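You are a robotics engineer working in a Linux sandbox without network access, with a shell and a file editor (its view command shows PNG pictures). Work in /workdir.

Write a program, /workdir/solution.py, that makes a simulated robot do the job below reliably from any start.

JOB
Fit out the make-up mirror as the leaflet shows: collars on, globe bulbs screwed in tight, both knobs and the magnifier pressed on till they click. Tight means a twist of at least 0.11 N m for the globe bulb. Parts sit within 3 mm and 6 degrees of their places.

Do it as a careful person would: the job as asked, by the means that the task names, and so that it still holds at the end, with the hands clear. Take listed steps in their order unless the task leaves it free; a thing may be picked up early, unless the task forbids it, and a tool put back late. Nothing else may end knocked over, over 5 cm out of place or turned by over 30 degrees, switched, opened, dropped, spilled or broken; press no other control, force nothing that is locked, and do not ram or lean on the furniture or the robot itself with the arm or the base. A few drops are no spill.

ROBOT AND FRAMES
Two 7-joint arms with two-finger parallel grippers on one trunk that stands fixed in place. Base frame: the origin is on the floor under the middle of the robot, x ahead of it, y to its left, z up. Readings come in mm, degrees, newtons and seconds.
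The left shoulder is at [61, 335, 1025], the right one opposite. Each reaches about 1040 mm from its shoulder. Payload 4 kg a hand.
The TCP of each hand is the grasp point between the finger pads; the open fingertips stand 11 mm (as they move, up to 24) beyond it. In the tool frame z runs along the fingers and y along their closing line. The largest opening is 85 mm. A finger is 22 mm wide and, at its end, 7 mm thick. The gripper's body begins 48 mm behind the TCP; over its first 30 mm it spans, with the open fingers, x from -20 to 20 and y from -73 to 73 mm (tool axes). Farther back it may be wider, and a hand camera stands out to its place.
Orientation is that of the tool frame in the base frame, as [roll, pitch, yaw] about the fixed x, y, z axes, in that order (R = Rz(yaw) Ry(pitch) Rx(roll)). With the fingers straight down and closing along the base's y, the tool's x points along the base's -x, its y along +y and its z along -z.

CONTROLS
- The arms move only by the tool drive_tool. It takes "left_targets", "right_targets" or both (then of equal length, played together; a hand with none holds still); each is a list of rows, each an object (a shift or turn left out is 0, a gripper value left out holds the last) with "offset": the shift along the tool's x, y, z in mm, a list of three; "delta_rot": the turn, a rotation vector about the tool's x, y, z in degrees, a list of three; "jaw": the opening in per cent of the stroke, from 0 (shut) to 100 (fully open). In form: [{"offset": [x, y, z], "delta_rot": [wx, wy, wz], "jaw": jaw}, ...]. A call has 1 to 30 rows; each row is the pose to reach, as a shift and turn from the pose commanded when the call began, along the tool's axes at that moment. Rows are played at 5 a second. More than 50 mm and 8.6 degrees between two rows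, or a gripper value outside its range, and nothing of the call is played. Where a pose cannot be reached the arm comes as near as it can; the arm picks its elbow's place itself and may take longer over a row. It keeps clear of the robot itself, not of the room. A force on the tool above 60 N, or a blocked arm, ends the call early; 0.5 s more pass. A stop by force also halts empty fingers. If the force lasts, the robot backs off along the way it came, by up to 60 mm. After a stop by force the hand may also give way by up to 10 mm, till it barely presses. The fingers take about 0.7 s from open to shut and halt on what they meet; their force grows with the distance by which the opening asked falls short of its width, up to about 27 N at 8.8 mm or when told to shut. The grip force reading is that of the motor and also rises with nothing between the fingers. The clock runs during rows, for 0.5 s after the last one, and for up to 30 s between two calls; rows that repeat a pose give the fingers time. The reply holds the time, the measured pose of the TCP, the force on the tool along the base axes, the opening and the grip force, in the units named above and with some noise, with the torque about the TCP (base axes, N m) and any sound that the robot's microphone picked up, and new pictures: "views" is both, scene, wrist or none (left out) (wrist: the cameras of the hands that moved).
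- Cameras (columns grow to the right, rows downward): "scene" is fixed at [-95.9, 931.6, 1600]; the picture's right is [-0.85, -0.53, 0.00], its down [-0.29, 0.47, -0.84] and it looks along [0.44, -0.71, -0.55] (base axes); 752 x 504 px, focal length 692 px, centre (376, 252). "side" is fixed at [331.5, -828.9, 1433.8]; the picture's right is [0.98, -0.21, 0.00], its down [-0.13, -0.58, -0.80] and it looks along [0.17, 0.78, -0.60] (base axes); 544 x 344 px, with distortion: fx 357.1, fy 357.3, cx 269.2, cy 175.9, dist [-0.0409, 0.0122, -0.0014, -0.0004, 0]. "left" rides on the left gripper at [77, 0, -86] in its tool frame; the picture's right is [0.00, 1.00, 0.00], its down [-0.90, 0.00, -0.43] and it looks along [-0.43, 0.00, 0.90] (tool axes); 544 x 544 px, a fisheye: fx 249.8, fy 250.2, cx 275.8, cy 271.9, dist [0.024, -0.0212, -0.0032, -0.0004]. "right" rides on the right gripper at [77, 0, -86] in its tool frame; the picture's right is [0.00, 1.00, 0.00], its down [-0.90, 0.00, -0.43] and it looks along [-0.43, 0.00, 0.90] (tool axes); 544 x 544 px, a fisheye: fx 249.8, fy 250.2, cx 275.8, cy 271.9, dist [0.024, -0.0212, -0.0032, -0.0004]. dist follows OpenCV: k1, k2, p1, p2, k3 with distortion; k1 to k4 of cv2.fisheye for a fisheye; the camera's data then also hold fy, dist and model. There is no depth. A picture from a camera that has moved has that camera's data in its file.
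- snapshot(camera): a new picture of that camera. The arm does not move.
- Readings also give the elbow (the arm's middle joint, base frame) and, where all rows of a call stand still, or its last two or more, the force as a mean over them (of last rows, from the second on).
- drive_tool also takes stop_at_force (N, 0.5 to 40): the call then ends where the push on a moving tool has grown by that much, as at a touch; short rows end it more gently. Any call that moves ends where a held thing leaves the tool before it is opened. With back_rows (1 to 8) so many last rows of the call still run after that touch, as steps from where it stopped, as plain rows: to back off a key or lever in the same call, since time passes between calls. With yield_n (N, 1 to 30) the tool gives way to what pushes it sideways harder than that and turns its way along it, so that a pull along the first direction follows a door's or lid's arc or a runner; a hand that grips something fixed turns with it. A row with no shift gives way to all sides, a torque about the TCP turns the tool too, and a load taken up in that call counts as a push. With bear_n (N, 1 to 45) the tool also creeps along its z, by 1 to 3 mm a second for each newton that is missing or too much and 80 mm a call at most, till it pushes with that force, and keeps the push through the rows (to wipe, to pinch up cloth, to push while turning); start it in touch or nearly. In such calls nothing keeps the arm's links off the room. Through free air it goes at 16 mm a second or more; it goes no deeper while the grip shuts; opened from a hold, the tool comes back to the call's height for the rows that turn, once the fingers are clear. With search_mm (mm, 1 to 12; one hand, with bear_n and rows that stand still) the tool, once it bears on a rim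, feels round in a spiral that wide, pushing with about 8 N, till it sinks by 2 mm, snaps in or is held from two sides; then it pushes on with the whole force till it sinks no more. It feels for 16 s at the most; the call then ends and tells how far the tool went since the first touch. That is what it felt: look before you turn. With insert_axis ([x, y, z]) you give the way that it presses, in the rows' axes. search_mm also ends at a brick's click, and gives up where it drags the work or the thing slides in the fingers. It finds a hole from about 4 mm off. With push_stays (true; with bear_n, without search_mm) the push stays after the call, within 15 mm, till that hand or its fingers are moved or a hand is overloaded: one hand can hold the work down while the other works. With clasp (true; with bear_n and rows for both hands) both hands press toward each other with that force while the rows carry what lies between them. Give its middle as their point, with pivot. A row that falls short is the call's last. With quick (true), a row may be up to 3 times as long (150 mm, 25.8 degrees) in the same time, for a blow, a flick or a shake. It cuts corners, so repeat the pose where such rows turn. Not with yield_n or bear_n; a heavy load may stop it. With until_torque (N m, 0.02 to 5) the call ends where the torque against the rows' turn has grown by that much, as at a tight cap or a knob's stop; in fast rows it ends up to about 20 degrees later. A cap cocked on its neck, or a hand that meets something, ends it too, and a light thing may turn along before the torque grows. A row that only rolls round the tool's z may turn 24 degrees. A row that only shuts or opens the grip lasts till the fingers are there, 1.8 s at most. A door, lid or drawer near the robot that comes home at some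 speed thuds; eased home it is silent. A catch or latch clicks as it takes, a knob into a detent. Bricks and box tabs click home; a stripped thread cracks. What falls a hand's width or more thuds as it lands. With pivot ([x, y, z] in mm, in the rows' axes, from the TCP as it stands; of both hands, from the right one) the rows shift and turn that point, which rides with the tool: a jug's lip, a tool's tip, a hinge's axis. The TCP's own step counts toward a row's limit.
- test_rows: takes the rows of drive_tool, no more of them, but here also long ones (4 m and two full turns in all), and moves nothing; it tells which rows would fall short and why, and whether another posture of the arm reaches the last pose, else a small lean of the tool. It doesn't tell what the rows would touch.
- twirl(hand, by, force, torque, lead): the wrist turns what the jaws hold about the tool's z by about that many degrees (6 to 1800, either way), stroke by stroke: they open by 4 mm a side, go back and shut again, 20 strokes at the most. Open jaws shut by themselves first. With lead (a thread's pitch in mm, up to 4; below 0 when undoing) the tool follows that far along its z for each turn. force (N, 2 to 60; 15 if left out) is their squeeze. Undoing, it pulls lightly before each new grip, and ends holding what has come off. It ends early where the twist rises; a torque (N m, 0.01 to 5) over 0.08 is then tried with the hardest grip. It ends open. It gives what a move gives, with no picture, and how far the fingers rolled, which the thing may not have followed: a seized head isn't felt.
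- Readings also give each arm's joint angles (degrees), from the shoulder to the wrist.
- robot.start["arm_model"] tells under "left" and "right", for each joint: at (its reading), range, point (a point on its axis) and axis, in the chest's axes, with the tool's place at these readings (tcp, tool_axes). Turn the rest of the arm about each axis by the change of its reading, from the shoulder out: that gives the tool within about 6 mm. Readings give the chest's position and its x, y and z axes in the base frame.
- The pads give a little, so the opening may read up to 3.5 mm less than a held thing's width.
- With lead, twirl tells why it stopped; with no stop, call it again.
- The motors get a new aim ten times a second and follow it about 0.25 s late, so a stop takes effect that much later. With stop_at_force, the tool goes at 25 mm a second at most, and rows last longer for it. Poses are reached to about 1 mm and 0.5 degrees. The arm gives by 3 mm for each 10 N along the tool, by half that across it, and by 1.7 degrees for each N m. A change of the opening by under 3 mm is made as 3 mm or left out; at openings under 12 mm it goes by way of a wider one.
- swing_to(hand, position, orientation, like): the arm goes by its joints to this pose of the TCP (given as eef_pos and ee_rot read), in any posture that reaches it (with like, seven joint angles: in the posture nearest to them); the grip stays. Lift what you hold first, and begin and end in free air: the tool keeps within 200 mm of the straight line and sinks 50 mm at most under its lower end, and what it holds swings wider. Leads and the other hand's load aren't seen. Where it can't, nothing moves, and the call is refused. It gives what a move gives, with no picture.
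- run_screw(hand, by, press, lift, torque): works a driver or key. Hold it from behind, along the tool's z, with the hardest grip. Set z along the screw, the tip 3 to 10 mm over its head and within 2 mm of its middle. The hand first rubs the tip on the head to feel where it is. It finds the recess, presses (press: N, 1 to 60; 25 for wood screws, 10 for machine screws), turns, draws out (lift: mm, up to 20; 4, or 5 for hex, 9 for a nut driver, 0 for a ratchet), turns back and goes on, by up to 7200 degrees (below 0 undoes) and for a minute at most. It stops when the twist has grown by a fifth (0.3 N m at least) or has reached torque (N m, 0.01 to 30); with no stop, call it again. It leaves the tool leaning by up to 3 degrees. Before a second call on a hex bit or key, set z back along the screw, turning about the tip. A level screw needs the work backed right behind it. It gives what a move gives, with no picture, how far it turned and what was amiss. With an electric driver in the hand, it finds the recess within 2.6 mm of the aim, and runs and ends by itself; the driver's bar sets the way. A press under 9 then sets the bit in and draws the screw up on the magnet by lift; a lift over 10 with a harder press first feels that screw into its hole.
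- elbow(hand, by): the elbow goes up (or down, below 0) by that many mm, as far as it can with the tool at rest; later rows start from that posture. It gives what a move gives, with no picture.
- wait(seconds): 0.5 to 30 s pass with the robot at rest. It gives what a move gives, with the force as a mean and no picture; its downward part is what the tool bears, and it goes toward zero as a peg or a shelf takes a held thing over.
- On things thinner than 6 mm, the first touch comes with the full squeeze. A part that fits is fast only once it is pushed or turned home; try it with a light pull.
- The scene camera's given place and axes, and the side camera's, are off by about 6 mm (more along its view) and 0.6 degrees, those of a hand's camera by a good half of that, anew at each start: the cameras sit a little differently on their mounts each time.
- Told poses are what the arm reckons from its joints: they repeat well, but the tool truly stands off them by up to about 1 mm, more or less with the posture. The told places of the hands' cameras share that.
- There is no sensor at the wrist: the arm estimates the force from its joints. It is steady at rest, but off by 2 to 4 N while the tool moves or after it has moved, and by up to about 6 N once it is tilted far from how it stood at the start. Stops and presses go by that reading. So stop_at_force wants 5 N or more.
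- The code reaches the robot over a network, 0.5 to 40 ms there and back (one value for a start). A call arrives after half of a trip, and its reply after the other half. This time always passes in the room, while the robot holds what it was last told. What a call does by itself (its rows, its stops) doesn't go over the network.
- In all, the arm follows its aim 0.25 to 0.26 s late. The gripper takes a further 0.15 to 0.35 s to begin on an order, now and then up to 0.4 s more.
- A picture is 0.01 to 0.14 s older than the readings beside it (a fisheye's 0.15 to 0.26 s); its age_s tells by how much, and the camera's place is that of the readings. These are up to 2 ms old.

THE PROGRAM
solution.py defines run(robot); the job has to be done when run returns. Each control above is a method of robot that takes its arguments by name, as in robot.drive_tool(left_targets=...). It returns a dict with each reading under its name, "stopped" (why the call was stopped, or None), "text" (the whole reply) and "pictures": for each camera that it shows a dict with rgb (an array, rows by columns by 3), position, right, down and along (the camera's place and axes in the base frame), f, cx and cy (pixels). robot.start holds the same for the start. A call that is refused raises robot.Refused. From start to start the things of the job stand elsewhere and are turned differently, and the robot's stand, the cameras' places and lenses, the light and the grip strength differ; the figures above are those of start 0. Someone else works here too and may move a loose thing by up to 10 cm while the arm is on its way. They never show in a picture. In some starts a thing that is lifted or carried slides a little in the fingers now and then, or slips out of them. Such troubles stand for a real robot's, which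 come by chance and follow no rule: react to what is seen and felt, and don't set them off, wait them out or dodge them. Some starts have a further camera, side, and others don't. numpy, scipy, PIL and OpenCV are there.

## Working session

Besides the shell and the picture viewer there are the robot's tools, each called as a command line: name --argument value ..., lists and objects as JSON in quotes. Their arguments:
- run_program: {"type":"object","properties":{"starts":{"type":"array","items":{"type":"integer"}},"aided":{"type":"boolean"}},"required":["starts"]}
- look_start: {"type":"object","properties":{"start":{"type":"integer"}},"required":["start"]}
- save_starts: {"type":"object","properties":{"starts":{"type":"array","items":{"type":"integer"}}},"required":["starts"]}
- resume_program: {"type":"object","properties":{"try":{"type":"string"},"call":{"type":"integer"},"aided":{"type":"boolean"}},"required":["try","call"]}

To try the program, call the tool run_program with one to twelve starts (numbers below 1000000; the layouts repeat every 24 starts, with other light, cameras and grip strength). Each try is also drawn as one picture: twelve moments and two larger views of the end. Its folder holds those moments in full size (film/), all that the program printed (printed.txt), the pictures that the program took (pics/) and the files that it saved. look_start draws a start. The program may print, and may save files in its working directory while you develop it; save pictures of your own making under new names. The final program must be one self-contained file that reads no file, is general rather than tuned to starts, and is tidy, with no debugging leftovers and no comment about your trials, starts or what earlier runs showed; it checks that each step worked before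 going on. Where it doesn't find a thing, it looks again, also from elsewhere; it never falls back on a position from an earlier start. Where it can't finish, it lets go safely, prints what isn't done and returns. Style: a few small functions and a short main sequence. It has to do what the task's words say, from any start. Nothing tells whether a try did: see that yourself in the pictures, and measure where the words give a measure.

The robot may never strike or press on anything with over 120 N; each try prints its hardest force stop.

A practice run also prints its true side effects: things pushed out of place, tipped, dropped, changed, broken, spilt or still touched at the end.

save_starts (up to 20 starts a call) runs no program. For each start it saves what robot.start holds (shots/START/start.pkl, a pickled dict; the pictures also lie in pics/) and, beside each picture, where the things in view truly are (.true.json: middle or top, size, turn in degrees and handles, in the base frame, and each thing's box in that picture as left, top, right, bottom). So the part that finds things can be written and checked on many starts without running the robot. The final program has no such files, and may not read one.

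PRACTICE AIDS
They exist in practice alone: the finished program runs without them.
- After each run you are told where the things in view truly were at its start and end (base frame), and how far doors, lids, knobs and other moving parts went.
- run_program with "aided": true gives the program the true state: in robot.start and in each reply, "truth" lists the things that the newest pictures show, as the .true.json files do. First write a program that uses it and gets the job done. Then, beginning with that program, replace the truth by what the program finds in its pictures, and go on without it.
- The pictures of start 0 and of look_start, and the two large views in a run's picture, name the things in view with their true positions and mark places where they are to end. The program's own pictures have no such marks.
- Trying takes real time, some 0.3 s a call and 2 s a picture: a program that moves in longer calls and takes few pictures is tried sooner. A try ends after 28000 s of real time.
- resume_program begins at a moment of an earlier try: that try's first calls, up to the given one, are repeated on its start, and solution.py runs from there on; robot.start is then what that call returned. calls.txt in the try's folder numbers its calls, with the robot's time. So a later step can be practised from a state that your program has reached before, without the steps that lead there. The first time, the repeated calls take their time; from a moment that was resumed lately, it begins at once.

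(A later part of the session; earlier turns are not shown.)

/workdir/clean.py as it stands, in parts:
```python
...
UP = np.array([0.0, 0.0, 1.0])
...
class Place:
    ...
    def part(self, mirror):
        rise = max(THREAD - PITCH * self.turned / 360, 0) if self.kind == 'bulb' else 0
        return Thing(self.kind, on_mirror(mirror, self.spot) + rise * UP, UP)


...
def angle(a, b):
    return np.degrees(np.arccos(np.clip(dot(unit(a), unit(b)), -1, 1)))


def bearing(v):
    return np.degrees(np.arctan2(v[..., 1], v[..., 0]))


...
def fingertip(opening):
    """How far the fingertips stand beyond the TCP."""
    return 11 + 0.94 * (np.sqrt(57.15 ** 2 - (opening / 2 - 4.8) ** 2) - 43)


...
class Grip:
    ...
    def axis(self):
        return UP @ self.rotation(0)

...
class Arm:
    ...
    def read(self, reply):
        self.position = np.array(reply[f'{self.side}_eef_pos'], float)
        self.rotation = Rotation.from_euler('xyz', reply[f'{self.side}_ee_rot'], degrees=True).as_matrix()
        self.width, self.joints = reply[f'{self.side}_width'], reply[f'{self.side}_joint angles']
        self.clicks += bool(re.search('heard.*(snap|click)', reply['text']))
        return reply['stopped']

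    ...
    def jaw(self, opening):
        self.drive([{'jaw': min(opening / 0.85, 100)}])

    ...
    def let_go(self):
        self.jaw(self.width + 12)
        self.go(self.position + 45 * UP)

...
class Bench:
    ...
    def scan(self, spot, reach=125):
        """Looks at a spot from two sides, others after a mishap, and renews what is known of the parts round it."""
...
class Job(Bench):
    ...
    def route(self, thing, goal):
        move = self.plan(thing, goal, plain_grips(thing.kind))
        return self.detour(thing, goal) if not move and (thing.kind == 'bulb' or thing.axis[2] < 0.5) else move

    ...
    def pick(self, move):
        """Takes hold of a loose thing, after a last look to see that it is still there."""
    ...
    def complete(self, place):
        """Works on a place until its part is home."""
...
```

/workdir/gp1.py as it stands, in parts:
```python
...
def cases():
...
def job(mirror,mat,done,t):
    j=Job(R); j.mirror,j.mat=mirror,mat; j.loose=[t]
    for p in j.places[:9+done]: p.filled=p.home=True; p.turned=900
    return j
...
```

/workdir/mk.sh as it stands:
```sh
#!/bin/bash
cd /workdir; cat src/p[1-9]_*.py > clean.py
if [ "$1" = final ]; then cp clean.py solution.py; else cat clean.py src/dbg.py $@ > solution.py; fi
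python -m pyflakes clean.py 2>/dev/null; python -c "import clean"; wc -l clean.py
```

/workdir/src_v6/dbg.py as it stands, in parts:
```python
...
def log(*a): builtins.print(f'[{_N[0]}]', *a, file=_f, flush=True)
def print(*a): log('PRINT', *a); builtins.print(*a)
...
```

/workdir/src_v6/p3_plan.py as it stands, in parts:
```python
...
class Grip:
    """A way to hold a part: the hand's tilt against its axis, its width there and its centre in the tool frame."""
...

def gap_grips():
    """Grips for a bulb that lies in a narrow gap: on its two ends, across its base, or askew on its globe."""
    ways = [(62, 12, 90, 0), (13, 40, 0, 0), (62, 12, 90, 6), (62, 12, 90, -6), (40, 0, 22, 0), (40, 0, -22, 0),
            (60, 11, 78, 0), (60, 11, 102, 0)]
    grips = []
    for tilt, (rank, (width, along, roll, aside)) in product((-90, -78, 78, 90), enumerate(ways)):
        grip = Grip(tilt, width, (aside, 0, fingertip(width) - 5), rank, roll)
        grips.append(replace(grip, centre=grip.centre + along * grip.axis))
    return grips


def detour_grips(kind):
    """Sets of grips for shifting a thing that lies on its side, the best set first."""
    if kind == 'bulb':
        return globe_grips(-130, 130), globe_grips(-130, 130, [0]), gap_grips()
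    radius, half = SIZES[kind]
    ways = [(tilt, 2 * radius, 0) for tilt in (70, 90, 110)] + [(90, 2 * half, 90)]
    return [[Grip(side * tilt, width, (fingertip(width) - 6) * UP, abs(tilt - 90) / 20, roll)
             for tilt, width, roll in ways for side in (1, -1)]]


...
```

```bash
cd /workdir; cat gp1.py; cat sm.sh; cat lg.sh; cat src/dbg.py
```

```text
from rp import *
import re
class R: start={f'{s}_{k}':v for s in ('left','right') for k,v in (('eef_pos',[0,0,0]),('ee_rot',[0,0,0]),('width',0),('joint angles',[0]*7))}|{'text':'','stopped':None}
vec=lambda s: np.array([float(x) for x in s.split()])
def bulb(c,t,a): return Thing('bulb',np.array(c,float),-posture(a,-t)[:,2])
def cases():
    out=[]
    for d in sorted(glob.glob('runs/02[4568]_*')+glob.glob('runs/035_*')):
        mirror=mat=None; filled=False; done=0
        for l in open(d+'/out.txt'):
            if 'register' in l:
                mirror=vec(re.findall(r'\[([^\]]*)\]',l)[2]); mat=mat if filled else mirror
            filled|='> inspect' in l
            if '< tighten' in l: done+=1
            m=re.search(r'> pick \(<bulb \[([^\]]*)\] tilt (\d+) az (-?\d+).*?<grip tilt (-?\d+) w (\d+)',l)
            if m and m[5]!='40': out.append((d[14:],mirror,mat,done,bulb(vec(m[1]),int(m[2]),int(m[3]))))
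    n,m,t,k,_=out[-2]; out.append((n+'end',m,t,5,bulb((780.4,-268.7,825),72,180)))
    return out
def job(mirror,mat,done,t):
    j=Job(R); j.mirror,j.mat=mirror,mat; j.loose=[t]
    for p in j.places[:9+done]: p.filled=p.home=True; p.turned=900
    return j
if __name__=='__main__':
  for n,mirror,mat,done,t in cases():
    j=job(mirror,mat,done,t); rel=j.relief(t); out={}
    for name,(w,al,roll,aside) in dict(e=(62,12,90,0),ep=(62,12,90,6),em=(62,12,90,-6),e78=(60,11,78,0),e102=(60,11,102,0),base=(13,40,0,0),g22=(40,0,22,0),gm22=(40,0,-22,0),g35=(40,0,35,0),gm35=(40,0,-35,0),g50=(42,0,50,0),gm50=(42,0,-50,0)).items():
        for tilt in (-90,-78,78,90)+((-110,-65,-50,50,65,110) if al==0 else ()):
            for depth in (8,6.5,5,3.5,2):
                g=Grip(tilt,w,(aside,0,fingertip(w)-depth),0,roll); g=replace(g,centre=g.centre+g.axis*(al,al,43 if al else 0))
                if best_pose(j.right.shoulder,rel,t,g)[0]<np.inf:
                    if depth>out.get(name,(0,0))[0]: out[name]=(depth,tilt)
                    break
    print(n,done,t.centre[:2].round(),round(bearing(t.axis)),' '.join(f'{k}:{v[0]}@{v[1]}' for k,v in out.items()),flush=True)
#!/bin/bash
# summary of a batch
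for d in runs/$1_*; do s=${d##*start}; echo "== $s clicks $(grep -ciE 'heard.*(snap|click)' $d/out.txt) thud $(grep -ciE 'heard.*thud' $d/out.txt) crack $(grep -ciE 'crack' $d/out.txt) detours $(grep -c '> set_down' $d/out.txt) turned $(grep '< tighten' $d/out.txt | awk '{printf "%s%s ", $5, ($6=="True"?"":"?")}') $(grep -E 'TROUBLE|> press|Traceback|REFUSED|PRINT' $d/out.txt | cut -c1-110 | head -8 | sed 's/^/\n     /' | tr -s '\n')"; done
#!/bin/bash
# lg.sh RUN [from to] [all]
f=$(ls -d runs/${1/:/_start} runs/$1_* 2>/dev/null | head -1)/out.txt
awk -F'[][]' -v a=${2:-0} -v b=${3:-99999} '/^\[/{n=$2} n>=a && n<=b' $f | if [ -n "$4" ]; then cat; else grep -v '    \. '; fi | sed 's/  */ /g; s/; the commanded pose is now the measured one//; s/ tilt 0 az 0//g' | cut -c1-${W:-230}


# ======================= development wrapper
import builtins, pickle, time, traceback, functools
_f = open('out.txt', 'w'); _LOG = []; _N = [0]; _T = [None]
np.set_printoptions(precision=1, suppress=True, linewidth=200)
def log(*a): builtins.print(f'[{_N[0]}]', *a, file=_f, flush=True)
def print(*a): log('PRINT', *a); builtins.print(*a)
def _s(x):
    if isinstance(x, Thing): return f'<{x.kind} {x.centre} tilt {angle(x.axis, UP):.0f} az {bearing(x.axis):.0f} s {x.score:.2f}>'
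    if isinstance(x, Grip): return f'<grip tilt {x.tilt} w {x.width} c {x.cost:.1f}>'
    if isinstance(x, Arm): return x.side
    if isinstance(x, Move): return _s((x.thing, x.arm, x.grip, x.pick[1], x.put[1]))
    if isinstance(x, Place): return f'{x.kind}{x.spot[:2]}'
    if isinstance(x, (list, tuple)): return '(' + ', '.join(_s(y) for y in x) + ')'
    if isinstance(x, np.ndarray) and x.shape == (3, 3): return f'R(lean {angle(x[:,2], -UP):.0f} to {bearing(x[:,2]):.0f} yaw {bearing(turn(-swing(-UP, x[:,2])) @ x[:,0]):.0f})'
    if isinstance(x, (View, Job, Relief)): return ''
    if isinstance(x, (float, np.floating)): return f'{x:.2f}'
    return str(x)
class _Robot:
    def __init__(s, r): s.r = r; s.start = r.start; s.Refused = r.Refused
    def __getattr__(s, name):
        def call(**k):
            _N[0] += 1
            try: r = getattr(s.r, name)(**k)
            except s.r.Refused as e: log('REFUSED', name, e); raise
            if 'truth' in r and r['truth']: _T[0] = r['truth']
            opts = {a: b for a, b in k.items() if not a.endswith('_targets') and a not in ('insert_axis', 'like', 'camera')}
            side = k.get('hand') or ('left' if 'left_targets' in k else 'right')
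            extra = [l for l in r['text'].split('\n') if l and not l.startswith(('clock', 'left_', 'right_', 'chest', 'left joints', 'right joints', 'truth'))] if name not in ('snapshot',) else []
            if name not in ('snapshot', 'test_rows'):
                log('   .', name[:5], side[0], len(k.get(side + '_targets', [])), opts or '', 't', r['clock'], r[side + '_eef_pos'], 'w', r[side + '_width'], 'F', np.array(r[side + '_force']), 'Mz', r[side + '_moment'][2], 'q', np.array(r[side + '_joint angles']).round().astype(int), *(['!!'] + extra if extra else []))
            elif name == 'test_rows': log('   . test', r['text'])
            return r
        return call
def _trace(owner, name):
    f = getattr(owner, name) if owner else globals()[name]
    @functools.wraps(f)
    def g(*a, **k):
        log('>', name, *[_s(x) for x in a if not isinstance(x, (View, Job, Relief))])
        r = f(*a, **k)
        if name == 'scan': log('<', name, 'pic', len(_LOG) - 2, *['\n      ' + _s(t) for t in a[0].loose if length((t.centre - a[1])[:2]) < 135])
        elif name == 'tighten': log('< tighten turned', round(a[1].turned), a[1].home)
        elif r is not None: log('<', name, _s(r))
        return r
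    setattr(owner, name, g) if owner else globals().__setitem__(name, g)
for _o in (Bench, Job):
    for _n in list(vars(_o)):
        if callable(getattr(_o, _n)) and not _n.startswith('_') and _n not in ('relief', 'use', 'plan', 'search', 'let_go', 'fitted', 'marks', 'parts', 'is_loose', 'note', 'take', 'look_at_mirror', 'choose', 'calibrate', 'line_up', 'insert', 'route', 'sits', 'track', 'overview', 'detour', 'doubt', 'ground', 'settle', 'resting_places'): _trace(_o, _n)
_register = register
def register(views, marks, pose, mount, leeway):
    r = _register(views, marks, pose, mount, leeway)
    log('  register', [v.idx for v in views], r[0], 'moved', r[0] - pose, 'n', r[2], r[1] if len(views) > 1 else '')
    return r
_tinit = Trouble.__init__
def _tinit2(s, *a): _tinit(s, *a); log('TROUBLE', *a)
Trouble.__init__ = _tinit2
_look = Arm.look
def _look2(s):
    v = _look(s)
    _LOG.append(dict(n=_N[0], side=s.side, pic={k: x for k, x in v.picture.items() if k != 'rgb'}, png=cv2.imencode('.png', v.picture['rgb'])[1], mount=s.mount.copy(), p=s.position.copy(), R=s.rotation.copy(), width=s.width, truth=_T[0], fits=[]))
    v.idx = len(_LOG) - 1
    return v
Arm.look = _look2
_refine = refine
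def refine(views, thing, shift, lean, shape=None):
    r = _refine(views, thing, shift, lean)
    import sys
    who = sys._getframe(1).f_code.co_name
    if who not in ('find', 'find_toppled', 'register', '<listcomp>'):
        for v in views: _LOG[v.idx]['fits'].append((shape or thing.kind, r.centre, r.axis))
        tr = ''
        if _T[0]:
            c = r.centre - (12 * r.axis if thing.kind == 'bulb' else 0)
            t = min([t for t in _T[0] if thing.kind in t['name']] or _T[0], key=lambda t: length(np.array(t['centre']) - c)); tr = f"truth-seen {np.array(t['centre']) - c} tilt {t['tilt']}"
        log('  refine', who, shape or '', 'pic', [v.idx for v in views], _s(r), 'moved', r.centre - thing.centre, f'{angle(r.axis, thing.axis):.1f}', tr)
    return r
_at_rest = at_rest
def at_rest(views, thing, pose):
    r = _at_rest(views, thing, pose)
    for v in views: _LOG[v.idx]['fits'].append(('stem' if r.kind == 'bulb' and r.axis[2] < 1 else r.kind, r.centre, r.axis))
    return r
_run = run
def run(robot):
    t0 = time.time()
    try: _run(_Robot(robot))
    except Exception: log(traceback.format_exc()); builtins.print(traceback.format_exc()[-400:])
    finally: pickle.dump(_LOG, open('log.pkl', 'wb')); log('real', round(time.time() - t0), 'cpu', round(time.process_time()))
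```

```bash
cd /workdir; python - <<'E'
import re
s=open('src/p3_plan.py').read()
a=s.index('def gap_grips'); b=s.index('def detour_grips')
s=s[:a]+'''def gap_grips():
    """Grips for a bulb that lies in a narrow gap: on its two ends, across its base, or askew on its globe."""
    ways = [(62, 12, 90, 0), (13, 40, 0, 0), (62, 12, 90, 6), (62, 12, 90, -6),
            (40, 0, 22, 0), (40, 0, -22, 0), (40, 0, 35, 0), (40, 0, -35, 0)]
    grips = []
    for (rank, (width, along, roll, aside)), depth, side in product(enumerate(ways), (8, 6.5, 5), (1, -1)):
        for tilt in (78, 90) if along else (65, 78, 90, 110):
            grip = Grip(side * tilt, width, (aside, 0, fingertip(width) - depth), rank + (8 - depth) ** 2 / 2, roll)
            grips.append(replace(grip, centre=grip.centre + grip.axis * (along, along, 43 if along else 0)))
    return grips


'''+s[b:]
open('src/p3_plan.py','w').write(s)
E
./mk.sh; cat rp.py | head -20
cat > gp2.py <<'E'
from gp1 import *
import time
for n,mirror,mat,done,t in cases():
    j=job(mirror,mat,done,t); goal=j.places[9+done].part(mirror); t0=time.time()
    m=j.route(t,goal)
    print(n,done,t.centre[:2].round(),round(bearing(t.axis)), m and (m.grip.tilt,m.grip.width,m.grip.roll,m.grip.centre.round(1),round(m.grip.cost,1),'lean',round(angle(m.pick[1][:,2],-UP)), round(angle(m.put[1][:,2],-UP))),round(time.time()-t0,1),flush=True)
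E
python gp2.py
```

```text
1080 clean.py
import pickle,glob,sys,time
from clean import *
import clean
from PIL import Image
np.set_printoptions(precision=1,suppress=True,linewidth=200)
def load(run):
    L=pickle.load(open((glob.glob('runs/'+run.replace(':','_start'))+glob.glob(f'runs/{run}_*'))[0]+'/log.pkl','rb')); return L
def V(l): return View(dict(l['pic'],rgb=cv2.imdecode(l['png'],1)),l['mount'],l['p'],l['R'],l['width'])
def draw(v,fits,centre=None,h=55,S=220,mask=False):
    u=v.pixel(fits[0][1] if centre is None else np.array(centre,float)).round().astype(int) if h<272 else np.array([272,272]); k=S/(2*h)
    rgb=v.rgb*(0.6+0.4*v.free[...,None]) if mask else v.rgb
    im=cv2.resize(np.ascontiguousarray(np.pad(rgb,((h,h),(h,h),(0,0)))[u[1]:u[1]+2*h,u[0]:u[0]+2*h]).astype(np.uint8),(S,S),interpolation=cv2.INTER_CUBIC)
    for sh,c,a in fits:
        P,_,w=outline(sh,c[None],a[None],v.eye); w=np.broadcast_to(w,P.shape[:2])
        for q in ((v.pixel(P[0][w[0]>0])-u+h+.5)*k-.5): cv2.circle(im,tuple(int(x) for x in (q*16).round()),16,(255,0,0),-1,cv2.LINE_AA,4)
    return im
def sheet(tiles,cols,out='v/a.png'):
    tiles=tiles+[tiles[0]*0]*(-len(tiles)%cols)
    Image.fromarray(np.vstack([np.hstack(tiles[i:i+cols]) for i in range(0,len(tiles),cols)])).save(out)
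if __name__=='__main__':
217 0 [ 678. -257.] 6 (78, 62, 90, array([  0. , -11.7,   1.4]), 0.0, 'lean', 4, 5) 5.3
219 0 [ 753. -266.] 159 (78, 62, 90, array([  0. , -11.7,   2.9]), 1.1, 'lean', 9, 15) 5.0
223 0 [ 629. -161.] 35 (90, 13, 0, array([40. ,  0. , 17.8]), 2.1, 'lean', 19, 14) 4.2
224 0 [ 512. -203.] -8 (-78, 62, 90, array([-0. , 11.7,  2.9]), 1.1, 'lean', 3, 20) 2.1
225 0 [ 662. -113.] 38 (90, 13, 0, array([40. ,  0. , 17.8]), 2.1, 'lean', 22, 13) 1.9
236 0 [ 685. -212.] 42 (110, 40, -35, array([ 0. ,  0. , 14.4]), 7.0, 'lean', 12, 33) 5.2
237 0 [ 688. -260.] 6 (78, 62, 90, array([  0. , -11.7,   1.4]), 0.0, 'lean', 4, 5) 5.3
10009 5 [ 679. -257.] 6 (78, 62, 90, array([  0. , -11.7,   2.9]), 1.1, 'lean', 4, 15) 5.4
2001 5 [ 663. -113.] 38 (90, 13, 0, array([40. ,  0. , 17.8]), 2.1, 'lean', 15, 13) 1.9
9008 5 [ 512. -204.] -9 (-78, 62, 90, array([-0. , 11.7,  2.9]), 1.1, 'lean', 3, 20) 2.1
20000 5 [ 511. -204.] -9 (-78, 62, 90, array([-0. , 11.7,  2.9]), 1.1, 'lean', 3, 20) 2.2
20001 5 [ 663. -112.] 38 (90, 13, 0, array([40. ,  0. , 17.8]), 2.1, 'lean', 22, 13) 2.0
20012 4 [ 685. -213.] 42 (110, 40, -22, array([ 0. ,  0. , 14.4]), 5.0, 'lean', 17, 33) 5.7
20013 4 [ 689. -260.] 6 (78, 62, 90, array([  0. , -11.7,   1.4]), 0.0, 'lean', 4, 5) 6.0
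20017 5 [ 679. -257.] 7 (78, 62, 90, array([  0. , -11.7,   1.4]), 0.0, 'lean', 3, 5) 5.6
20019 3 [ 752. -267.] 159 (78, 62, 90, array([  0. , -11.7,   2.9]), 1.1, 'lean', 9, 15) 5.3
20019 3 [ 767. -266.] -160 (-65, 40, -35, array([ 0. ,  0. , 14.4]), 7.0, 'lean', 14, 19) 4.3
20023 5 [ 630. -162.] 35 (90, 13, 0, array([40. ,  0. , 17.8]), 2.1, 'lean', 19, 14) 4.4
20019end 5 [ 780. -269.] 180 (-65, 40, -35, array([ 0. ,  0. , 14.4]), 7.0, 'lean', 20, 19) 3.4
```

```bash
cd /workdir; cat ex13.py; ./lg.sh 035:20019 725 800 | head -60
```

```text
def _run(robot):
    job = Job(robot); a = job.right
    for w in (70, 66, 63, 60, 55, 48, 40, 30):
        a.jaw(w); a.look()
        t = min([t for t in _T[0] if 'bulb' in t['name']], key=lambda t: length(np.array(t['centre']) - a.position))
        log('STEP', w, a.width, t['centre'], t['tilt'], t['yaw'])
[728] register [80] [725. -79.4 -0.3] moved [0.5 0.6 0. ] n 8 
[728] < tighten turned 906 True
[728] > complete bulb(95, -118)
[728] > put_on bulb(95, -118)
[728] > scan [ 752.1 -266.5 825. ]
[739] < scan pic 81 
 <bulb [ 752.5 -266.6 825. ] tilt 77 az 159 s 0.56>
[739] > pick (<bulb [ 752.5 -266.6 825. ] tilt 77 az 159 s 0.56>, right, <grip tilt 78 w 62 c 0.0>, R(lean 28 to 68 yaw 63), R(lean 15 to -43 yaw -48))
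[744] refine pick pic [83] <bulb [ 753.2 -266.9 825. ] tilt 77 az 159 s 0.50> moved [ 0.7 -0.3 0. ] 0.0 
[747] TROUBLE the bulb is not in the fingers
[747] > recover bulb(95, -118)
[747] > free_hands
[766] register [84, 85, 86] [725.1 -80. -0. ] moved [ 0.1 -0.6 0.2] n 26 [ 1.9 -0.2 4.9 -0.3 -0.2 0. ]
[766] > scan [ 760.8 -276.4 825. ]
[775] < scan pic 87 
 <bulb [ 766.8 -265.7 825. ] tilt 77 az -161 s 0.54>
[775] > scan [ 820. -198.1 886. ]
[785] < scan pic 89 
 <bulb [ 767.1 -265.7 825. ] tilt 79 az -160 s 0.47>
[785] > put_on bulb(95, -118)
[785] > scan [ 767.1 -265.7 825. ]
[793] < scan pic 91 
 <bulb [ 766.9 -265.7 825. ] tilt 76 az -160 s 0.55>
[793] > pick (<bulb [ 766.9 -265.7 825. ] tilt 76 az -160 s 0.55>, right, <grip tilt 78 w 60 c 8.4>, R(lean 30 to -70 yaw 104), R(lean 15 to -43 yaw -60))
[798] refine pick pic [93] <bulb [ 767.7 -266.1 825. ] tilt 76 az -160 s 0.49> moved [ 0.8 -0.4 0. ] 0.0 
```

```bash
cd /workdir; ls ex*.py; cat ex12.py; ./lg.sh 035:20019 0 70 | grep register; ./lg.sh 035:20019 | grep '< tighten'; ./lg.sh 035:20019 | grep '> complete'; sed -n 744,750p runs/035_start20019/calls.txt | cut -c1-200
```

```text
ex1.py
ex10.py
ex11.py
ex12.py
ex13.py
ex2.py
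ex3.py
ex4.py
ex5.py
ex6.py
ex7.py
ex8.py
ex9.py

_init = Bench.__init__
def _init2(s, robot):
    _init(s, robot); s.troubled = {'knob', 'collar'}; s.places = [p for p in s.places if p.kind != 'bulb']
Bench.__init__ = _init2
[22] register [1, 2, 3] [724.7 -80.4 0. ] moved [ 2.7 -5.4 1. ] n 17 [ 1.9 -0.2 4.9 -0.3 -0.2 0. ]
[40] register [4, 5, 6] [724.5 -79.8 -0.2] moved [-0.2 0.6 -0.3] n 17 [ 3.7 0.6 -1.7 0.2 0.1 -0. ]
[499] < tighten turned 921 True
[614] < tighten turned 910 True
[728] < tighten turned 906 True
[1239] < tighten turned 905 True
[1376] < tighten turned 905 True
[40] > complete magnifier(-98, 0)
[83] > complete knob(-100, -62)
[116] > complete knob(-100, 62)
[150] > complete collar(95, 118)
[184] > complete collar(20, 118)
[217] > complete collar(-55, 118)
[251] > complete collar(95, -118)
[285] > complete collar(20, -118)
[318] > complete collar(-55, -118)
[350] > complete bulb(95, 118)
[499] > complete bulb(20, 118)
[614] > complete bulb(-55, 118)
[728] > complete bulb(95, -118)
[1239] > complete bulb(20, -118)
[1376] > complete bulb(-55, -118)
744 1169.4 s snapshot
745 1170.4 s drive_tool
746 1174.9 s drive_tool
747 1176.3 s drive_tool
748 1177.4 s drive_tool
749 1178.5 s drive_tool
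750 1179.6 s drive_tool
```

```bash
cd /workdir; cat > ex14.py <<'E'

def _run(robot):
    job = Job(robot)
    job.right.mount = np.array([1.9, -0.2, 4.9, -0.3, -0.2, 0.]); job.left.mount = np.array([3.7, 0.6, -1.7, 0.2, 0.1, 0.])
    job.mirror = np.array([725., -79.4, -0.3]); job.mat = np.array([724.5, -79.8, -0.2]); job.left.parked = True
    for p in job.places[:12]: p.filled = p.home = True; p.turned = 900
    job.right.jaw(0); log('W', job.right.width)
    job.right.let_go()
    job.scan(np.array([760., -270, 825]))
    job.unseen = []
    job.search = lambda kind: None
    job.loose = [t for t in job.loose if t.centre[0] > 740 or True]
    ch = job.parts
    job.parts = lambda kind: [t for t in ch(kind) if t.axis[2] < 0.9 and (t.centre[0] > 740 or t.centre[1] < -350)] or ch(kind)
    job.complete(job.places[12])
E
./mk.sh ex14.py
```

```text
1080 clean.py
```

resume_program --try "035_start20019" --call 746 --aided true

```text
start 20019: the program ran to its end; ended at 1443 s after 165 calls; force stops 0; side effects: none; picture: runs/037_start20019/film.png
truly, at the start (base frame, mm): make-up mirror middle [725.0, -80.0, 827.0], turned -90.0 degrees; brass collar middle [615.0, 135.0, 811.0], turned -90.0 degrees; brass collar middle [615.0, 200.0, 811.0], turned -90.0 degrees; brass collar middle [680.0, 135.0, 811.0], turned -90.0 degrees; brass collar middle [680.0, 200.0, 811.0], turned -90.0 degrees; brass collar middle [782.0, 119.0, 811.0], turned -16.0 degrees; brass collar middle [745.0, 200.0, 811.0], turned -90.0 degrees; globe bulb middle [623.0, -319.0, 841.0], turned -90.0 degrees; globe bulb middle [685.0, -319.0, 841.0], turned -90.0 degrees; globe bulb middle [764.0, -271.0, 821.0], turned 31.0 degrees; globe bulb middle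 [607.0, -526.0, 817.0], turned -120.0 degrees; globe bulb middle [685.0, -381.0, 841.0], turned -90.0 degrees; globe bulb middle [754.0, -466.0, 822.0], turned -66.0 degrees; dimmer knob middle [564.0, 216.0, 812.0], turned -109.0 degrees; dimmer knob middle [754.0, 253.0, 814.0], turned 0.0 degrees; spot magnifier middle [654.0, 293.0, 815.0], turned 74.0 degrees
truly, at the end (base frame, mm): make-up mirror middle [725.0, -80.0, 827.0], turned -90.0 degrees; brass collar middle [671.0, 38.0, 839.0], turned -103.0 degrees; brass collar middle [669.0, -198.0, 839.0], turned -119.0 degrees; brass collar middle [746.0, 37.0, 839.0], turned -92.0 degrees; brass collar middle [744.0, -197.0, 839.0], turned -118.0 degrees; brass collar middle [821.0, 38.0, 839.0], turned -15.0 degrees; brass collar middle [819.0, -198.0, 839.0], turned -117.0 degrees; globe bulb middle [745.0, 38.0, 867.0], turned 125.0 degrees; globe bulb middle [820.0, 38.0, 867.0], turned 123.0 degrees; globe bulb middle [820.0, -198.0, 867.0], turned 21.0 degrees; globe bulb middle [609.0, -518.0, 817.0], turned -113.0 degrees; globe bulb middle [670.0, 38.0, 867.0], turned 122.0 degrees; globe bulb middle [878.0, -417.0, 817.0], turned -179.0 degrees; dimmer knob middle [625.0, -142.0, 842.0], turned -150.0 degrees; dimmer knob middle [625.0, -18.0, 842.0], turned -42.0 degrees; spot magnifier middle [627.0, -80.0, 843.0], turned 34.0 degrees
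```

```bash
cd /workdir; ./lg.sh 037:20019
```

```text
[1] W 39.2
[3] > scan [ 760. -270. 825.]
[14] < scan pic 0 
 <bulb [ 766.9 -265.7 825. ] tilt 77 az -161 s 0.57>
[14] > complete bulb(95, -118)
[14] > put_on bulb(95, -118)
[14] > scan [ 766.9 -265.7 825. ]
[22] < scan pic 2 
 <bulb [ 767. -265.6 825. ] tilt 77 az -161 s 0.56>
[22] > pick (<bulb [ 767. -265.6 825. ] tilt 77 az -161 s 0.56>, right, <grip tilt -65 w 40 c 7.0>, R(lean 12 to 17 yaw 55), R(lean 19 to -87 yaw -105))
[27] refine pick pic [4] <bulb [ 767. -266.1 825. ] tilt 77 az -161 s 0.48> moved [ 0.1 -0.6 0. ] 0.0 truth-seen [-0.1 0.2 -0.3] tilt 77
[30] > set_down (<bulb [ 767. -265.6 825. ] tilt 77 az -161 s 0.56>, right, <grip tilt -65 w 40 c 7.0>, R(lean 12 to 17 yaw 55), R(lean 19 to -87 yaw -105)) ([ 682.6 -555.1 834.3], R(lean 19 to -87 yaw -105)) <bulb [ 682.8 -559.7 
[37] > put_on bulb(95, -118)
[37] > scan [ 682.8 -559.7 820.7]
[48] < scan pic 5 
 <bulb [ 680.4 -558. 820. ] tilt 77 az 48 s 0.54> 
 <bulb [ 594.9 -524.9 820. ] tilt 78 az 172 s 0.51>
[48] > pick (<bulb [ 680.4 -558. 820. ] tilt 77 az 48 s 0.54>, right, <grip tilt 65 w 40 c 2.1>, R(lean 21 to -78 yaw 42), R(lean 65 to 10 yaw 10))
[53] refine pick pic [7] <bulb [ 680.5 -558.4 820. ] tilt 77 az 48 s 0.63> moved [ 0.1 -0.4 0. ] 0.0 truth-seen [-0.8 1.1 -0.2] tilt 77
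[60] register [8] [724.7 -80.6 -0.1] moved [-0.3 -1.2 0.2] n 2 
[67] > inspect right bulb(95, -118)
[73] register [9] [724.9 -80.2 0.1] moved [0.3 0.5 0.2] n 9 
[73] > tighten bulb(95, -118)
[78] register [10] [724.4 -80.1 -0. ] moved [-0.5 0. -0.1] n 3 
[159] > inspect right bulb(95, -118)
[165] register [11] [725. -80.1 0. ] moved [0.5 0.1 0. ] n 9 
[165] < tighten turned 983 True
[165] real 181 cpu 17
```

```bash
cd /workdir; cp -r src src_v7; ./mk.sh
```

```text
1080 clean.py
```

run_program --starts '[20024,20025,20036,20037,20041,20043,20047,20060,20067]'

```text
start 20024: the program ran to its end; ended at 1739 s after 1082 calls; force stops 0; side effects: none; picture: runs/038_start20024/film.png
truly, at the start (base frame, mm): make-up mirror middle [625.0, -30.0, 827.0], turned -90.0 degrees; brass collar middle [554.0, 194.0, 811.0], turned 179.0 degrees; brass collar middle [515.0, 250.0, 811.0], turned -90.0 degrees; brass collar middle [614.0, 181.0, 811.0], turned 156.0 degrees; brass collar middle [580.0, 250.0, 811.0], turned -90.0 degrees; brass collar middle [671.0, 198.0, 811.0], turned 5.0 degrees; brass collar middle [657.0, 303.0, 811.0], turned 30.0 degrees; globe bulb middle [500.0, -202.0, 821.0], turned 94.0 degrees; globe bulb middle [585.0, -269.0, 841.0], turned -90.0 degrees; globe bulb middle [647.0, -269.0, 841.0], turned -90.0 degrees; globe bulb middle [495.0, -388.0, 825.0], turned -58.0 degrees; globe bulb middle [564.0, -391.0, 822.0], turned -135.0 degrees; globe bulb middle [715.0, -316.0, 822.0], turned 25.0 degrees; dimmer knob middle [507.0, 305.0, 814.0], turned -9.0 degrees; dimmer knob middle [691.0, 360.0, 814.0], turned 54.0 degrees; spot magnifier middle [573.0, 332.0, 815.0], turned 155.0 degrees
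truly, at the end (base frame, mm): make-up mirror middle [626.0, -31.0, 827.0], turned -90.0 degrees; brass collar middle [572.0, 87.0, 839.0], turned 167.0 degrees; brass collar middle [645.0, -148.0, 839.0], turned -119.0 degrees; brass collar middle [647.0, 87.0, 839.0], turned 156.0 degrees; brass collar middle [721.0, -148.0, 839.0], turned -118.0 degrees; brass collar middle [721.0, 87.0, 839.0], turned -6.0 degrees; brass collar middle [571.0, -148.0, 839.0], turned -10.0 degrees; globe bulb middle [571.0, -148.0, 867.0], turned 54.0 degrees; globe bulb middle [646.0, 87.0, 867.0], turned 122.0 degrees; globe bulb middle [721.0, 87.0, 867.0], turned 113.0 degrees; globe bulb middle [646.0, -149.0, 867.0], turned 3.0 degrees; globe bulb middle [721.0, -149.0, 867.0], turned 28.0 degrees; globe bulb middle [571.0, 88.0, 867.0], turned -32.0 degrees; dimmer knob middle [526.0, -92.0, 842.0], turned -99.0 degrees; dimmer knob middle [526.0, 32.0, 842.0], turned -36.0 degrees; spot magnifier middle [528.0, -30.0, 843.0], turned 116.0 degrees

start 20025: the program ran to its end; ended at 1760 s after 1094 calls; force stops 0; side effects: none; picture: runs/038_start20025/film.png
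truly, at the start (base frame, mm): make-up mirror middle [625.0, 70.0, 827.0], turned -90.0 degrees; brass collar middle [515.0, 285.0, 811.0], turned -90.0 degrees; brass collar middle [512.0, 364.0, 811.0], turned 165.0 degrees; brass collar middle [579.0, 307.0, 811.0], turned 148.0 degrees; brass collar middle [652.0, 472.0, 810.0], turned 42.0 degrees; brass collar middle [682.0, 270.0, 811.0], turned -54.0 degrees; brass collar middle [654.0, 357.0, 811.0], turned 167.0 degrees; globe bulb middle [487.0, -124.0, 821.0], turned -175.0 degrees; globe bulb middle [585.0, -169.0, 841.0], turned -90.0 degrees; globe bulb middle [654.0, -120.0, 826.0], turned 90.0 degrees; globe bulb middle [577.0, -303.0, 822.0], turned -75.0 degrees; globe bulb middle [585.0, -231.0, 841.0], turned -90.0 degrees; globe bulb middle [706.0, -297.0, 822.0], turned -39.0 degrees; dimmer knob middle [477.0, 419.0, 814.0], turned -114.0 degrees; dimmer knob middle [655.0, 420.0, 814.0], turned -90.0 degrees; spot magnifier middle [582.0, 420.0, 815.0], turned -90.0 degrees
truly, at the end (base frame, mm): make-up mirror middle [626.0, 71.0, 827.0], turned -90.0 degrees; brass collar middle [570.0, 189.0, 839.0], turned -99.0 degrees; brass collar middle [646.0, -47.0, 839.0], turned 135.0 degrees; brass collar middle [645.0, 189.0, 839.0], turned 139.0 degrees; brass collar middle [571.0, -46.0, 839.0], turned -6.0 degrees; brass collar middle [720.0, 190.0, 839.0], turned -53.0 degrees; brass collar middle [720.0, -46.0, 839.0], turned 136.0 degrees; globe bulb middle [570.0, 189.0, 867.0], turned 55.0 degrees; globe bulb middle [720.0, 190.0, 867.0], turned 134.0 degrees; globe bulb middle [571.0, -47.0, 867.0], turned 48.0 degrees; globe bulb middle [646.0, -46.0, 867.0], turned -53.0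 degrees; globe bulb middle [645.0, 190.0, 867.0], turned 121.0 degrees; globe bulb middle [721.0, -46.0, 867.0], turned -101.0 degrees; dimmer knob middle [526.0, 9.0, 842.0], turned 177.0 degrees; dimmer knob middle [525.0, 133.0, 842.0], turned -124.0 degrees; spot magnifier middle [528.0, 71.0, 843.0], turned -130.0 degrees

start 20036: the program ran to its end; ended at 2001 s after 1239 calls; force stops 0; side effects: none; picture: runs/038_start20036/film.png
truly, at the start (base frame, mm): make-up mirror middle [725.0, -30.0, 827.0], turned -90.0 degrees; brass collar middle [615.0, 185.0, 811.0], turned -90.0 degrees; brass collar middle [615.0, 250.0, 811.0], turned -90.0 degrees; brass collar middle [680.0, 185.0, 811.0], turned -90.0 degrees; brass collar middle [680.0, 250.0, 811.0], turned -90.0 degrees; brass collar middle [745.0, 185.0, 811.0], turned -90.0 degrees; brass collar middle [775.0, 263.0, 811.0], turned -171.0 degrees; globe bulb middle [623.0, -269.0, 841.0], turned -90.0 degrees; globe bulb middle [676.0, -220.0, 826.0], turned 103.0 degrees; globe bulb middle [747.0, -269.0, 841.0], turned -90.0 degrees; globe bulb middle [600.0, -379.0, 826.0], turned -47.0 degrees; globe bulb middle [707.0, -450.0, 817.0], turned -164.0 degrees; globe bulb middle [756.0, -390.0, 822.0], turned -177.0 degrees; dimmer knob middle [752.0, 374.0, 812.0], turned -97.0 degrees; dimmer knob middle [719.0, 326.0, 814.0], turned -10.0 degrees; spot magnifier middle [659.0, 370.0, 814.0], turned -6.0 degrees
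truly, at the end (base frame, mm): make-up mirror middle [728.0, -32.0, 827.0], turned -90.0 degrees; brass collar middle [672.0, 85.0, 839.0], turned -90.0 degrees; brass collar middle [673.0, -151.0, 839.0], turned -119.0 degrees; brass collar middle [747.0, 85.0, 839.0], turned -100.0 degrees; brass collar middle [748.0, -150.0, 839.0], turned -118.0 degrees; brass collar middle [821.0, 86.0, 839.0], turned -97.0 degrees; brass collar middle [823.0, -150.0, 839.0], turned 169.0 degrees; globe bulb middle [747.0, 86.0, 867.0], turned 112.0 degrees; globe bulb middle [748.0, -150.0, 867.0], turned 34.0 degrees; globe bulb middle [822.0, 86.0, 867.0], turned 113.0 degrees; globe bulb middle [672.0, 85.0, 867.0], turned 11.0 degrees; globe bulb middle [823.0, -150.0, 867.0], turned 160.0 degrees; globe bulb middle [673.0, -151.0, 867.0], turned -2.0 degrees; dimmer knob middle [627.0, 29.0, 842.0], turned -151.0 degrees; dimmer knob middle [628.0, -95.0, 842.0], turned -69.0 degrees; spot magnifier middle [630.0, -33.0, 843.0], turned -36.0 degrees

start 20037: the program ran to its end; ended at 1910 s after 1170 calls; force stops 0; side effects: none; picture: runs/038_start20037/film.png
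truly, at the start (base frame, mm): make-up mirror middle [725.0, -80.0, 827.0], turned -90.0 degrees; brass collar middle [615.0, 135.0, 811.0], turned -90.0 degrees; brass collar middle [615.0, 200.0, 811.0], turned -90.0 degrees; brass collar middle [680.0, 135.0, 811.0], turned -90.0 degrees; brass collar middle [680.0, 200.0, 811.0], turned -90.0 degrees; brass collar middle [780.0, 131.0, 811.0], turned 15.0 degrees; brass collar middle [745.0, 200.0, 811.0], turned -90.0 degrees; globe bulb middle [623.0, -319.0, 841.0], turned -90.0 degrees; globe bulb middle [677.0, -261.0, 822.0], turned 125.0 degrees; globe bulb middle [755.0, -269.0, 827.0], turned 139.0 degrees; globe bulb middle [608.0, -452.0, 822.0], turned -81.0 degrees; globe bulb middle [735.0, -471.0, 822.0], turned -122.0 degrees; globe bulb middle [747.0, -381.0, 841.0], turned -90.0 degrees; dimmer knob middle [572.0, 322.0, 812.0], turned 127.0 degrees; dimmer knob middle [755.0, 270.0, 814.0], turned -90.0 degrees; spot magnifier middle [687.0, 297.0, 815.0], turned 161.0 degrees
truly, at the end (base frame, mm): make-up mirror middle [726.0, -81.0, 827.0], turned -90.0 degrees; brass collar middle [671.0, 37.0, 839.0], turned -101.0 degrees; brass collar middle [670.0, -199.0, 839.0], turned -117.0 degrees; brass collar middle [745.0, 37.0, 839.0], turned -90.0 degrees; brass collar middle [745.0, -198.0, 839.0], turned -120.0 degrees; brass collar middle [821.0, 37.0, 839.0], turned 15.0 degrees; brass collar middle [821.0, -200.0, 839.0], turned -120.0 degrees; globe bulb middle [821.0, 37.0, 867.0], turned 124.0 degrees; globe bulb middle [746.0, -199.0, 867.0], turned -35.0 degrees; globe bulb middle [821.0, -199.0, 867.0], turned 24.0 degrees; globe bulb middle [671.0, 37.0, 867.0], turned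 -38.0 degrees; globe bulb middle [671.0, -199.0, 867.0], turned -62.0 degrees; globe bulb middle [746.0, 37.0, 867.0], turned 123.0 degrees; dimmer knob middle [626.0, -19.0, 842.0], turned 65.0 degrees; dimmer knob middle [626.0, -143.0, 842.0], turned -160.0 degrees; spot magnifier middle [628.0, -81.0, 843.0], turned 121.0 degrees

start 20041: the program ran to its end; ended at 1808 s after 1110 calls; force stops 0; side effects: none; picture: runs/038_start20041/film.png
truly, at the start (base frame, mm): make-up mirror middle [725.0, -80.0, 827.0], turned -90.0 degrees; brass collar middle [615.0, 135.0, 811.0], turned -90.0 degrees; brass collar middle [615.0, 200.0, 811.0], turned -90.0 degrees; brass collar middle [680.0, 135.0, 811.0], turned -90.0 degrees; brass collar middle [673.0, 190.0, 811.0], turned 92.0 degrees; brass collar middle [759.0, 112.0, 811.0], turned -35.0 degrees; brass collar middle [745.0, 200.0, 811.0], turned -90.0 degrees; globe bulb middle [667.0, -259.0, 822.0], turned 127.0 degrees; globe bulb middle [685.0, -319.0, 841.0], turned -90.0 degrees; globe bulb middle [747.0, -319.0, 841.0], turned -90.0 degrees; globe bulb middle [707.0, -490.0, 817.0], turned -149.0 degrees; globe bulb middle [685.0, -381.0, 841.0], turned -90.0 degrees; globe bulb middle [653.0, -447.0, 822.0], turned 10.0 degrees; dimmer knob middle [768.0, 324.0, 811.0], turned -8.0 degrees; dimmer knob middle [755.0, 270.0, 814.0], turned -90.0 degrees; spot magnifier middle [682.0, 270.0, 815.0], turned -90.0 degrees
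truly, at the end (base frame, mm): make-up mirror middle [726.0, -81.0, 827.0], turned -90.0 degrees; brass collar middle [671.0, 36.0, 839.0], turned -100.0 degrees; brass collar middle [672.0, -200.0, 839.0], turned -118.0 degrees; brass collar middle [747.0, 37.0, 839.0], turned -80.0 degrees; brass collar middle [746.0, -200.0, 839.0], turned 62.0 degrees; brass collar middle [821.0, 36.0, 839.0], turned -35.0 degrees; brass collar middle [821.0, -198.0, 839.0], turned -118.0 degrees; globe bulb middle [672.0, -199.0, 867.0], turned 29.0 degrees; globe bulb middle [746.0, 37.0, 867.0], turned 123.0 degrees; globe bulb middle [821.0, 37.0, 867.0], turned 123.0 degrees; globe bulb middle [747.0, -199.0, 867.0], turned 106.0 degrees; globe bulb middle [671.0, 37.0, 867.0], turned 122.0 degrees; globe bulb middle [822.0, -199.0, 867.0], turned -5.0 degrees; dimmer knob middle [626.0, -20.0, 842.0], turned -66.0 degrees; dimmer knob middle [626.0, -144.0, 842.0], turned -159.0 degrees; spot magnifier middle [628.0, -82.0, 843.0], turned -120.0 degrees

start 20043: the program ran to its end; ended at 1779 s after 1094 calls; force stops 0; side effects: none; picture: runs/038_start20043/film.png
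truly, at the start (base frame, mm): make-up mirror middle [725.0, -80.0, 827.0], turned -90.0 degrees; brass collar middle [615.0, 135.0, 811.0], turned -90.0 degrees; brass collar middle [615.0, 200.0, 811.0], turned -90.0 degrees; brass collar middle [680.0, 135.0, 811.0], turned -90.0 degrees; brass collar middle [680.0, 200.0, 811.0], turned -90.0 degrees; brass collar middle [782.0, 119.0, 811.0], turned -16.0 degrees; brass collar middle [745.0, 200.0, 811.0], turned -90.0 degrees; globe bulb middle [623.0, -319.0, 841.0], turned -90.0 degrees; globe bulb middle [685.0, -319.0, 841.0], turned -90.0 degrees; globe bulb middle [764.0, -271.0, 821.0], turned 31.0 degrees; globe bulb middle [607.0, -526.0, 817.0], turned -120.0 degrees; globe bulb middle [685.0, -381.0, 841.0], turned -90.0 degrees; globe bulb middle [754.0, -466.0, 822.0], turned -66.0 degrees; dimmer knob middle [564.0, 216.0, 812.0], turned -109.0 degrees; dimmer knob middle [754.0, 253.0, 814.0], turned 0.0 degrees; spot magnifier middle [654.0, 293.0, 815.0], turned 74.0 degrees
truly, at the end (base frame, mm): make-up mirror middle [724.0, -79.0, 827.0], turned -90.0 degrees; brass collar middle [669.0, 39.0, 839.0], turned -102.0 degrees; brass collar middle [670.0, -197.0, 839.0], turned -120.0 degrees; brass collar middle [744.0, 39.0, 839.0], turned -91.0 degrees; brass collar middle [743.0, -197.0, 839.0], turned -119.0 degrees; brass collar middle [820.0, 39.0, 839.0], turned -16.0 degrees; brass collar middle [818.0, -197.0, 839.0], turned -119.0 degrees; globe bulb middle [744.0, 39.0, 867.0], turned 124.0 degrees; globe bulb middle [819.0, 39.0, 867.0], turned 123.0 degrees; globe bulb middle [819.0, -197.0, 867.0], turned 54.0 degrees; globe bulb middle [669.0, -197.0, 867.0], turned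 -15.0 degrees; globe bulb middle [669.0, 39.0, 867.0], turned 123.0 degrees; globe bulb middle [744.0, -197.0, 867.0], turned -55.0 degrees; dimmer knob middle [624.0, -141.0, 842.0], turned -150.0 degrees; dimmer knob middle [624.0, -17.0, 842.0], turned -81.0 degrees; spot magnifier middle [626.0, -79.0, 843.0], turned 37.0 degrees

start 20047: the program ran to its end; ended at 1834 s after 1138 calls; force stops 0; side effects: none; picture: runs/038_start20047/film.png
truly, at the start (base frame, mm): make-up mirror middle [725.0, 20.0, 827.0], turned -90.0 degrees; brass collar middle [615.0, 235.0, 811.0], turned -90.0 degrees; brass collar middle [615.0, 300.0, 811.0], turned -90.0 degrees; brass collar middle [687.0, 217.0, 811.0], turned 171.0 degrees; brass collar middle [680.0, 300.0, 811.0], turned -90.0 degrees; brass collar middle [745.0, 235.0, 811.0], turned -90.0 degrees; brass collar middle [745.0, 300.0, 811.0], turned -90.0 degrees; globe bulb middle [620.0, -168.0, 826.0], turned 86.0 degrees; globe bulb middle [685.0, -219.0, 841.0], turned -90.0 degrees; globe bulb middle [747.0, -219.0, 841.0], turned -90.0 degrees; globe bulb middle [623.0, -281.0, 841.0], turned -90.0 degrees; globe bulb middle [715.0, -358.0, 822.0], turned -31.0 degrees; globe bulb middle [607.0, -356.0, 822.0], turned 138.0 degrees; dimmer knob middle [608.0, 420.0, 812.0], turned -16.0 degrees; dimmer knob middle [783.0, 398.0, 814.0], turned -53.0 degrees; spot magnifier middle [682.0, 370.0, 815.0], turned -90.0 degrees
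truly, at the end (base frame, mm): make-up mirror middle [727.0, 17.0, 827.0], turned -90.0 degrees; brass collar middle [672.0, 134.0, 839.0], turned -100.0 degrees; brass collar middle [672.0, -102.0, 839.0], turned -130.0 degrees; brass collar middle [746.0, 135.0, 839.0], turned 164.0 degrees; brass collar middle [747.0, -101.0, 839.0], turned -120.0 degrees; brass collar middle [822.0, 134.0, 839.0], turned -89.0 degrees; brass collar middle [822.0, -101.0, 839.0], turned -120.0 degrees; globe bulb middle [672.0, -101.0, 867.0], turned -13.0 degrees; globe bulb middle [747.0, 135.0, 867.0], turned 116.0 degrees; globe bulb middle [822.0, 135.0, 867.0], turned 123.0 degrees; globe bulb middle [672.0, 135.0, 867.0], turned 122.0 degrees; globe bulb middle [747.0, -101.0, 867.0], turned -63.0 degrees; globe bulb middle [822.0, -101.0, 867.0], turned 23.0 degrees; dimmer knob middle [627.0, -45.0, 842.0], turned -87.0 degrees; dimmer knob middle [627.0, 79.0, 842.0], turned -132.0 degrees; spot magnifier middle [629.0, 17.0, 843.0], turned -120.0 degrees

start 20060: the program ran to its end; ended at 2074 s after 1294 calls; force stops 0; side effects: none; picture: runs/038_start20060/film.png
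truly, at the start (base frame, mm): make-up mirror middle [725.0, -30.0, 827.0], turned -90.0 degrees; brass collar middle [615.0, 185.0, 811.0], turned -90.0 degrees; brass collar middle [615.0, 250.0, 811.0], turned -90.0 degrees; brass collar middle [680.0, 185.0, 811.0], turned -90.0 degrees; brass collar middle [680.0, 250.0, 811.0], turned -90.0 degrees; brass collar middle [745.0, 185.0, 811.0], turned -90.0 degrees; brass collar middle [775.0, 263.0, 811.0], turned -171.0 degrees; globe bulb middle [623.0, -269.0, 841.0], turned -90.0 degrees; globe bulb middle [676.0, -220.0, 826.0], turned 103.0 degrees; globe bulb middle [747.0, -269.0, 841.0], turned -90.0 degrees; globe bulb middle [600.0, -379.0, 826.0], turned -47.0 degrees; globe bulb middle [707.0, -450.0, 817.0], turned -164.0 degrees; globe bulb middle [756.0, -390.0, 822.0], turned -177.0 degrees; dimmer knob middle [752.0, 374.0, 812.0], turned -97.0 degrees; dimmer knob middle [719.0, 326.0, 814.0], turned -10.0 degrees; spot magnifier middle [659.0, 370.0, 814.0], turned -6.0 degrees
truly, at the end (base frame, mm): make-up mirror middle [727.0, -32.0, 827.0], turned -90.0 degrees; brass collar middle [672.0, 85.0, 839.0], turned -92.0 degrees; brass collar middle [673.0, -151.0, 839.0], turned -119.0 degrees; brass collar middle [747.0, 86.0, 839.0], turned -112.0 degrees; brass collar middle [748.0, -150.0, 839.0], turned -128.0 degrees; brass collar middle [822.0, 86.0, 839.0], turned -101.0 degrees; brass collar middle [822.0, -150.0, 839.0], turned 166.0 degrees; globe bulb middle [747.0, 86.0, 867.0], turned 114.0 degrees; globe bulb middle [747.0, -150.0, 867.0], turned 38.0 degrees; globe bulb middle [822.0, 86.0, 867.0], turned 114.0 degrees; globe bulb middle [672.0, 86.0, 867.0], turned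 11.0 degrees; globe bulb middle [822.0, -150.0, 867.0], turned 163.0 degrees; globe bulb middle [672.0, -150.0, 867.0], turned 37.0 degrees; dimmer knob middle [627.0, 30.0, 842.0], turned -148.0 degrees; dimmer knob middle [627.0, -94.0, 842.0], turned -50.0 degrees; spot magnifier middle [629.0, -32.0, 843.0], turned -36.0 degrees

start 20067: the program ran to its end; ended at 1773 s after 1100 calls; force stops 0; side effects: none; picture: runs/038_start20067/film.png
truly, at the start (base frame, mm): make-up mirror middle [725.0, -80.0, 827.0], turned -90.0 degrees; brass collar middle [615.0, 135.0, 811.0], turned -90.0 degrees; brass collar middle [615.0, 200.0, 811.0], turned -90.0 degrees; brass collar middle [680.0, 135.0, 811.0], turned -90.0 degrees; brass collar middle [680.0, 200.0, 811.0], turned -90.0 degrees; brass collar middle [782.0, 119.0, 811.0], turned -16.0 degrees; brass collar middle [745.0, 200.0, 811.0], turned -90.0 degrees; globe bulb middle [623.0, -319.0, 841.0], turned -90.0 degrees; globe bulb middle [685.0, -319.0, 841.0], turned -90.0 degrees; globe bulb middle [764.0, -271.0, 821.0], turned 31.0 degrees; globe bulb middle [607.0, -526.0, 817.0], turned -120.0 degrees; globe bulb middle [685.0, -381.0, 841.0], turned -90.0 degrees; globe bulb middle [754.0, -466.0, 822.0], turned -66.0 degrees; dimmer knob middle [564.0, 216.0, 812.0], turned -109.0 degrees; dimmer knob middle [754.0, 253.0, 814.0], turned 0.0 degrees; spot magnifier middle [654.0, 293.0, 815.0], turned 74.0 degrees
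truly, at the end (base frame, mm): make-up mirror middle [725.0, -79.0, 827.0], turned -90.0 degrees; brass collar middle [670.0, 39.0, 839.0], turned -101.0 degrees; brass collar middle [670.0, -197.0, 839.0], turned -119.0 degrees; brass collar middle [744.0, 39.0, 839.0], turned -92.0 degrees; brass collar middle [745.0, -197.0, 839.0], turned -119.0 degrees; brass collar middle [820.0, 39.0, 839.0], turned -16.0 degrees; brass collar middle [820.0, -196.0, 839.0], turned -119.0 degrees; globe bulb middle [745.0, 39.0, 867.0], turned 123.0 degrees; globe bulb middle [820.0, 39.0, 867.0], turned 124.0 degrees; globe bulb middle [820.0, -197.0, 867.0], turned 52.0 degrees; globe bulb middle [670.0, -197.0, 867.0], turned -10.0 degrees; globe bulb middle [670.0, 39.0, 867.0], turned 124.0 degrees; globe bulb middle [745.0, -197.0, 867.0], turned -61.0 degrees; dimmer knob middle [625.0, -141.0, 842.0], turned -115.0 degrees; dimmer knob middle [625.0, -17.0, 842.0], turned -81.0 degrees; spot magnifier middle [627.0, -79.0, 843.0], turned 35.0 degrees
```

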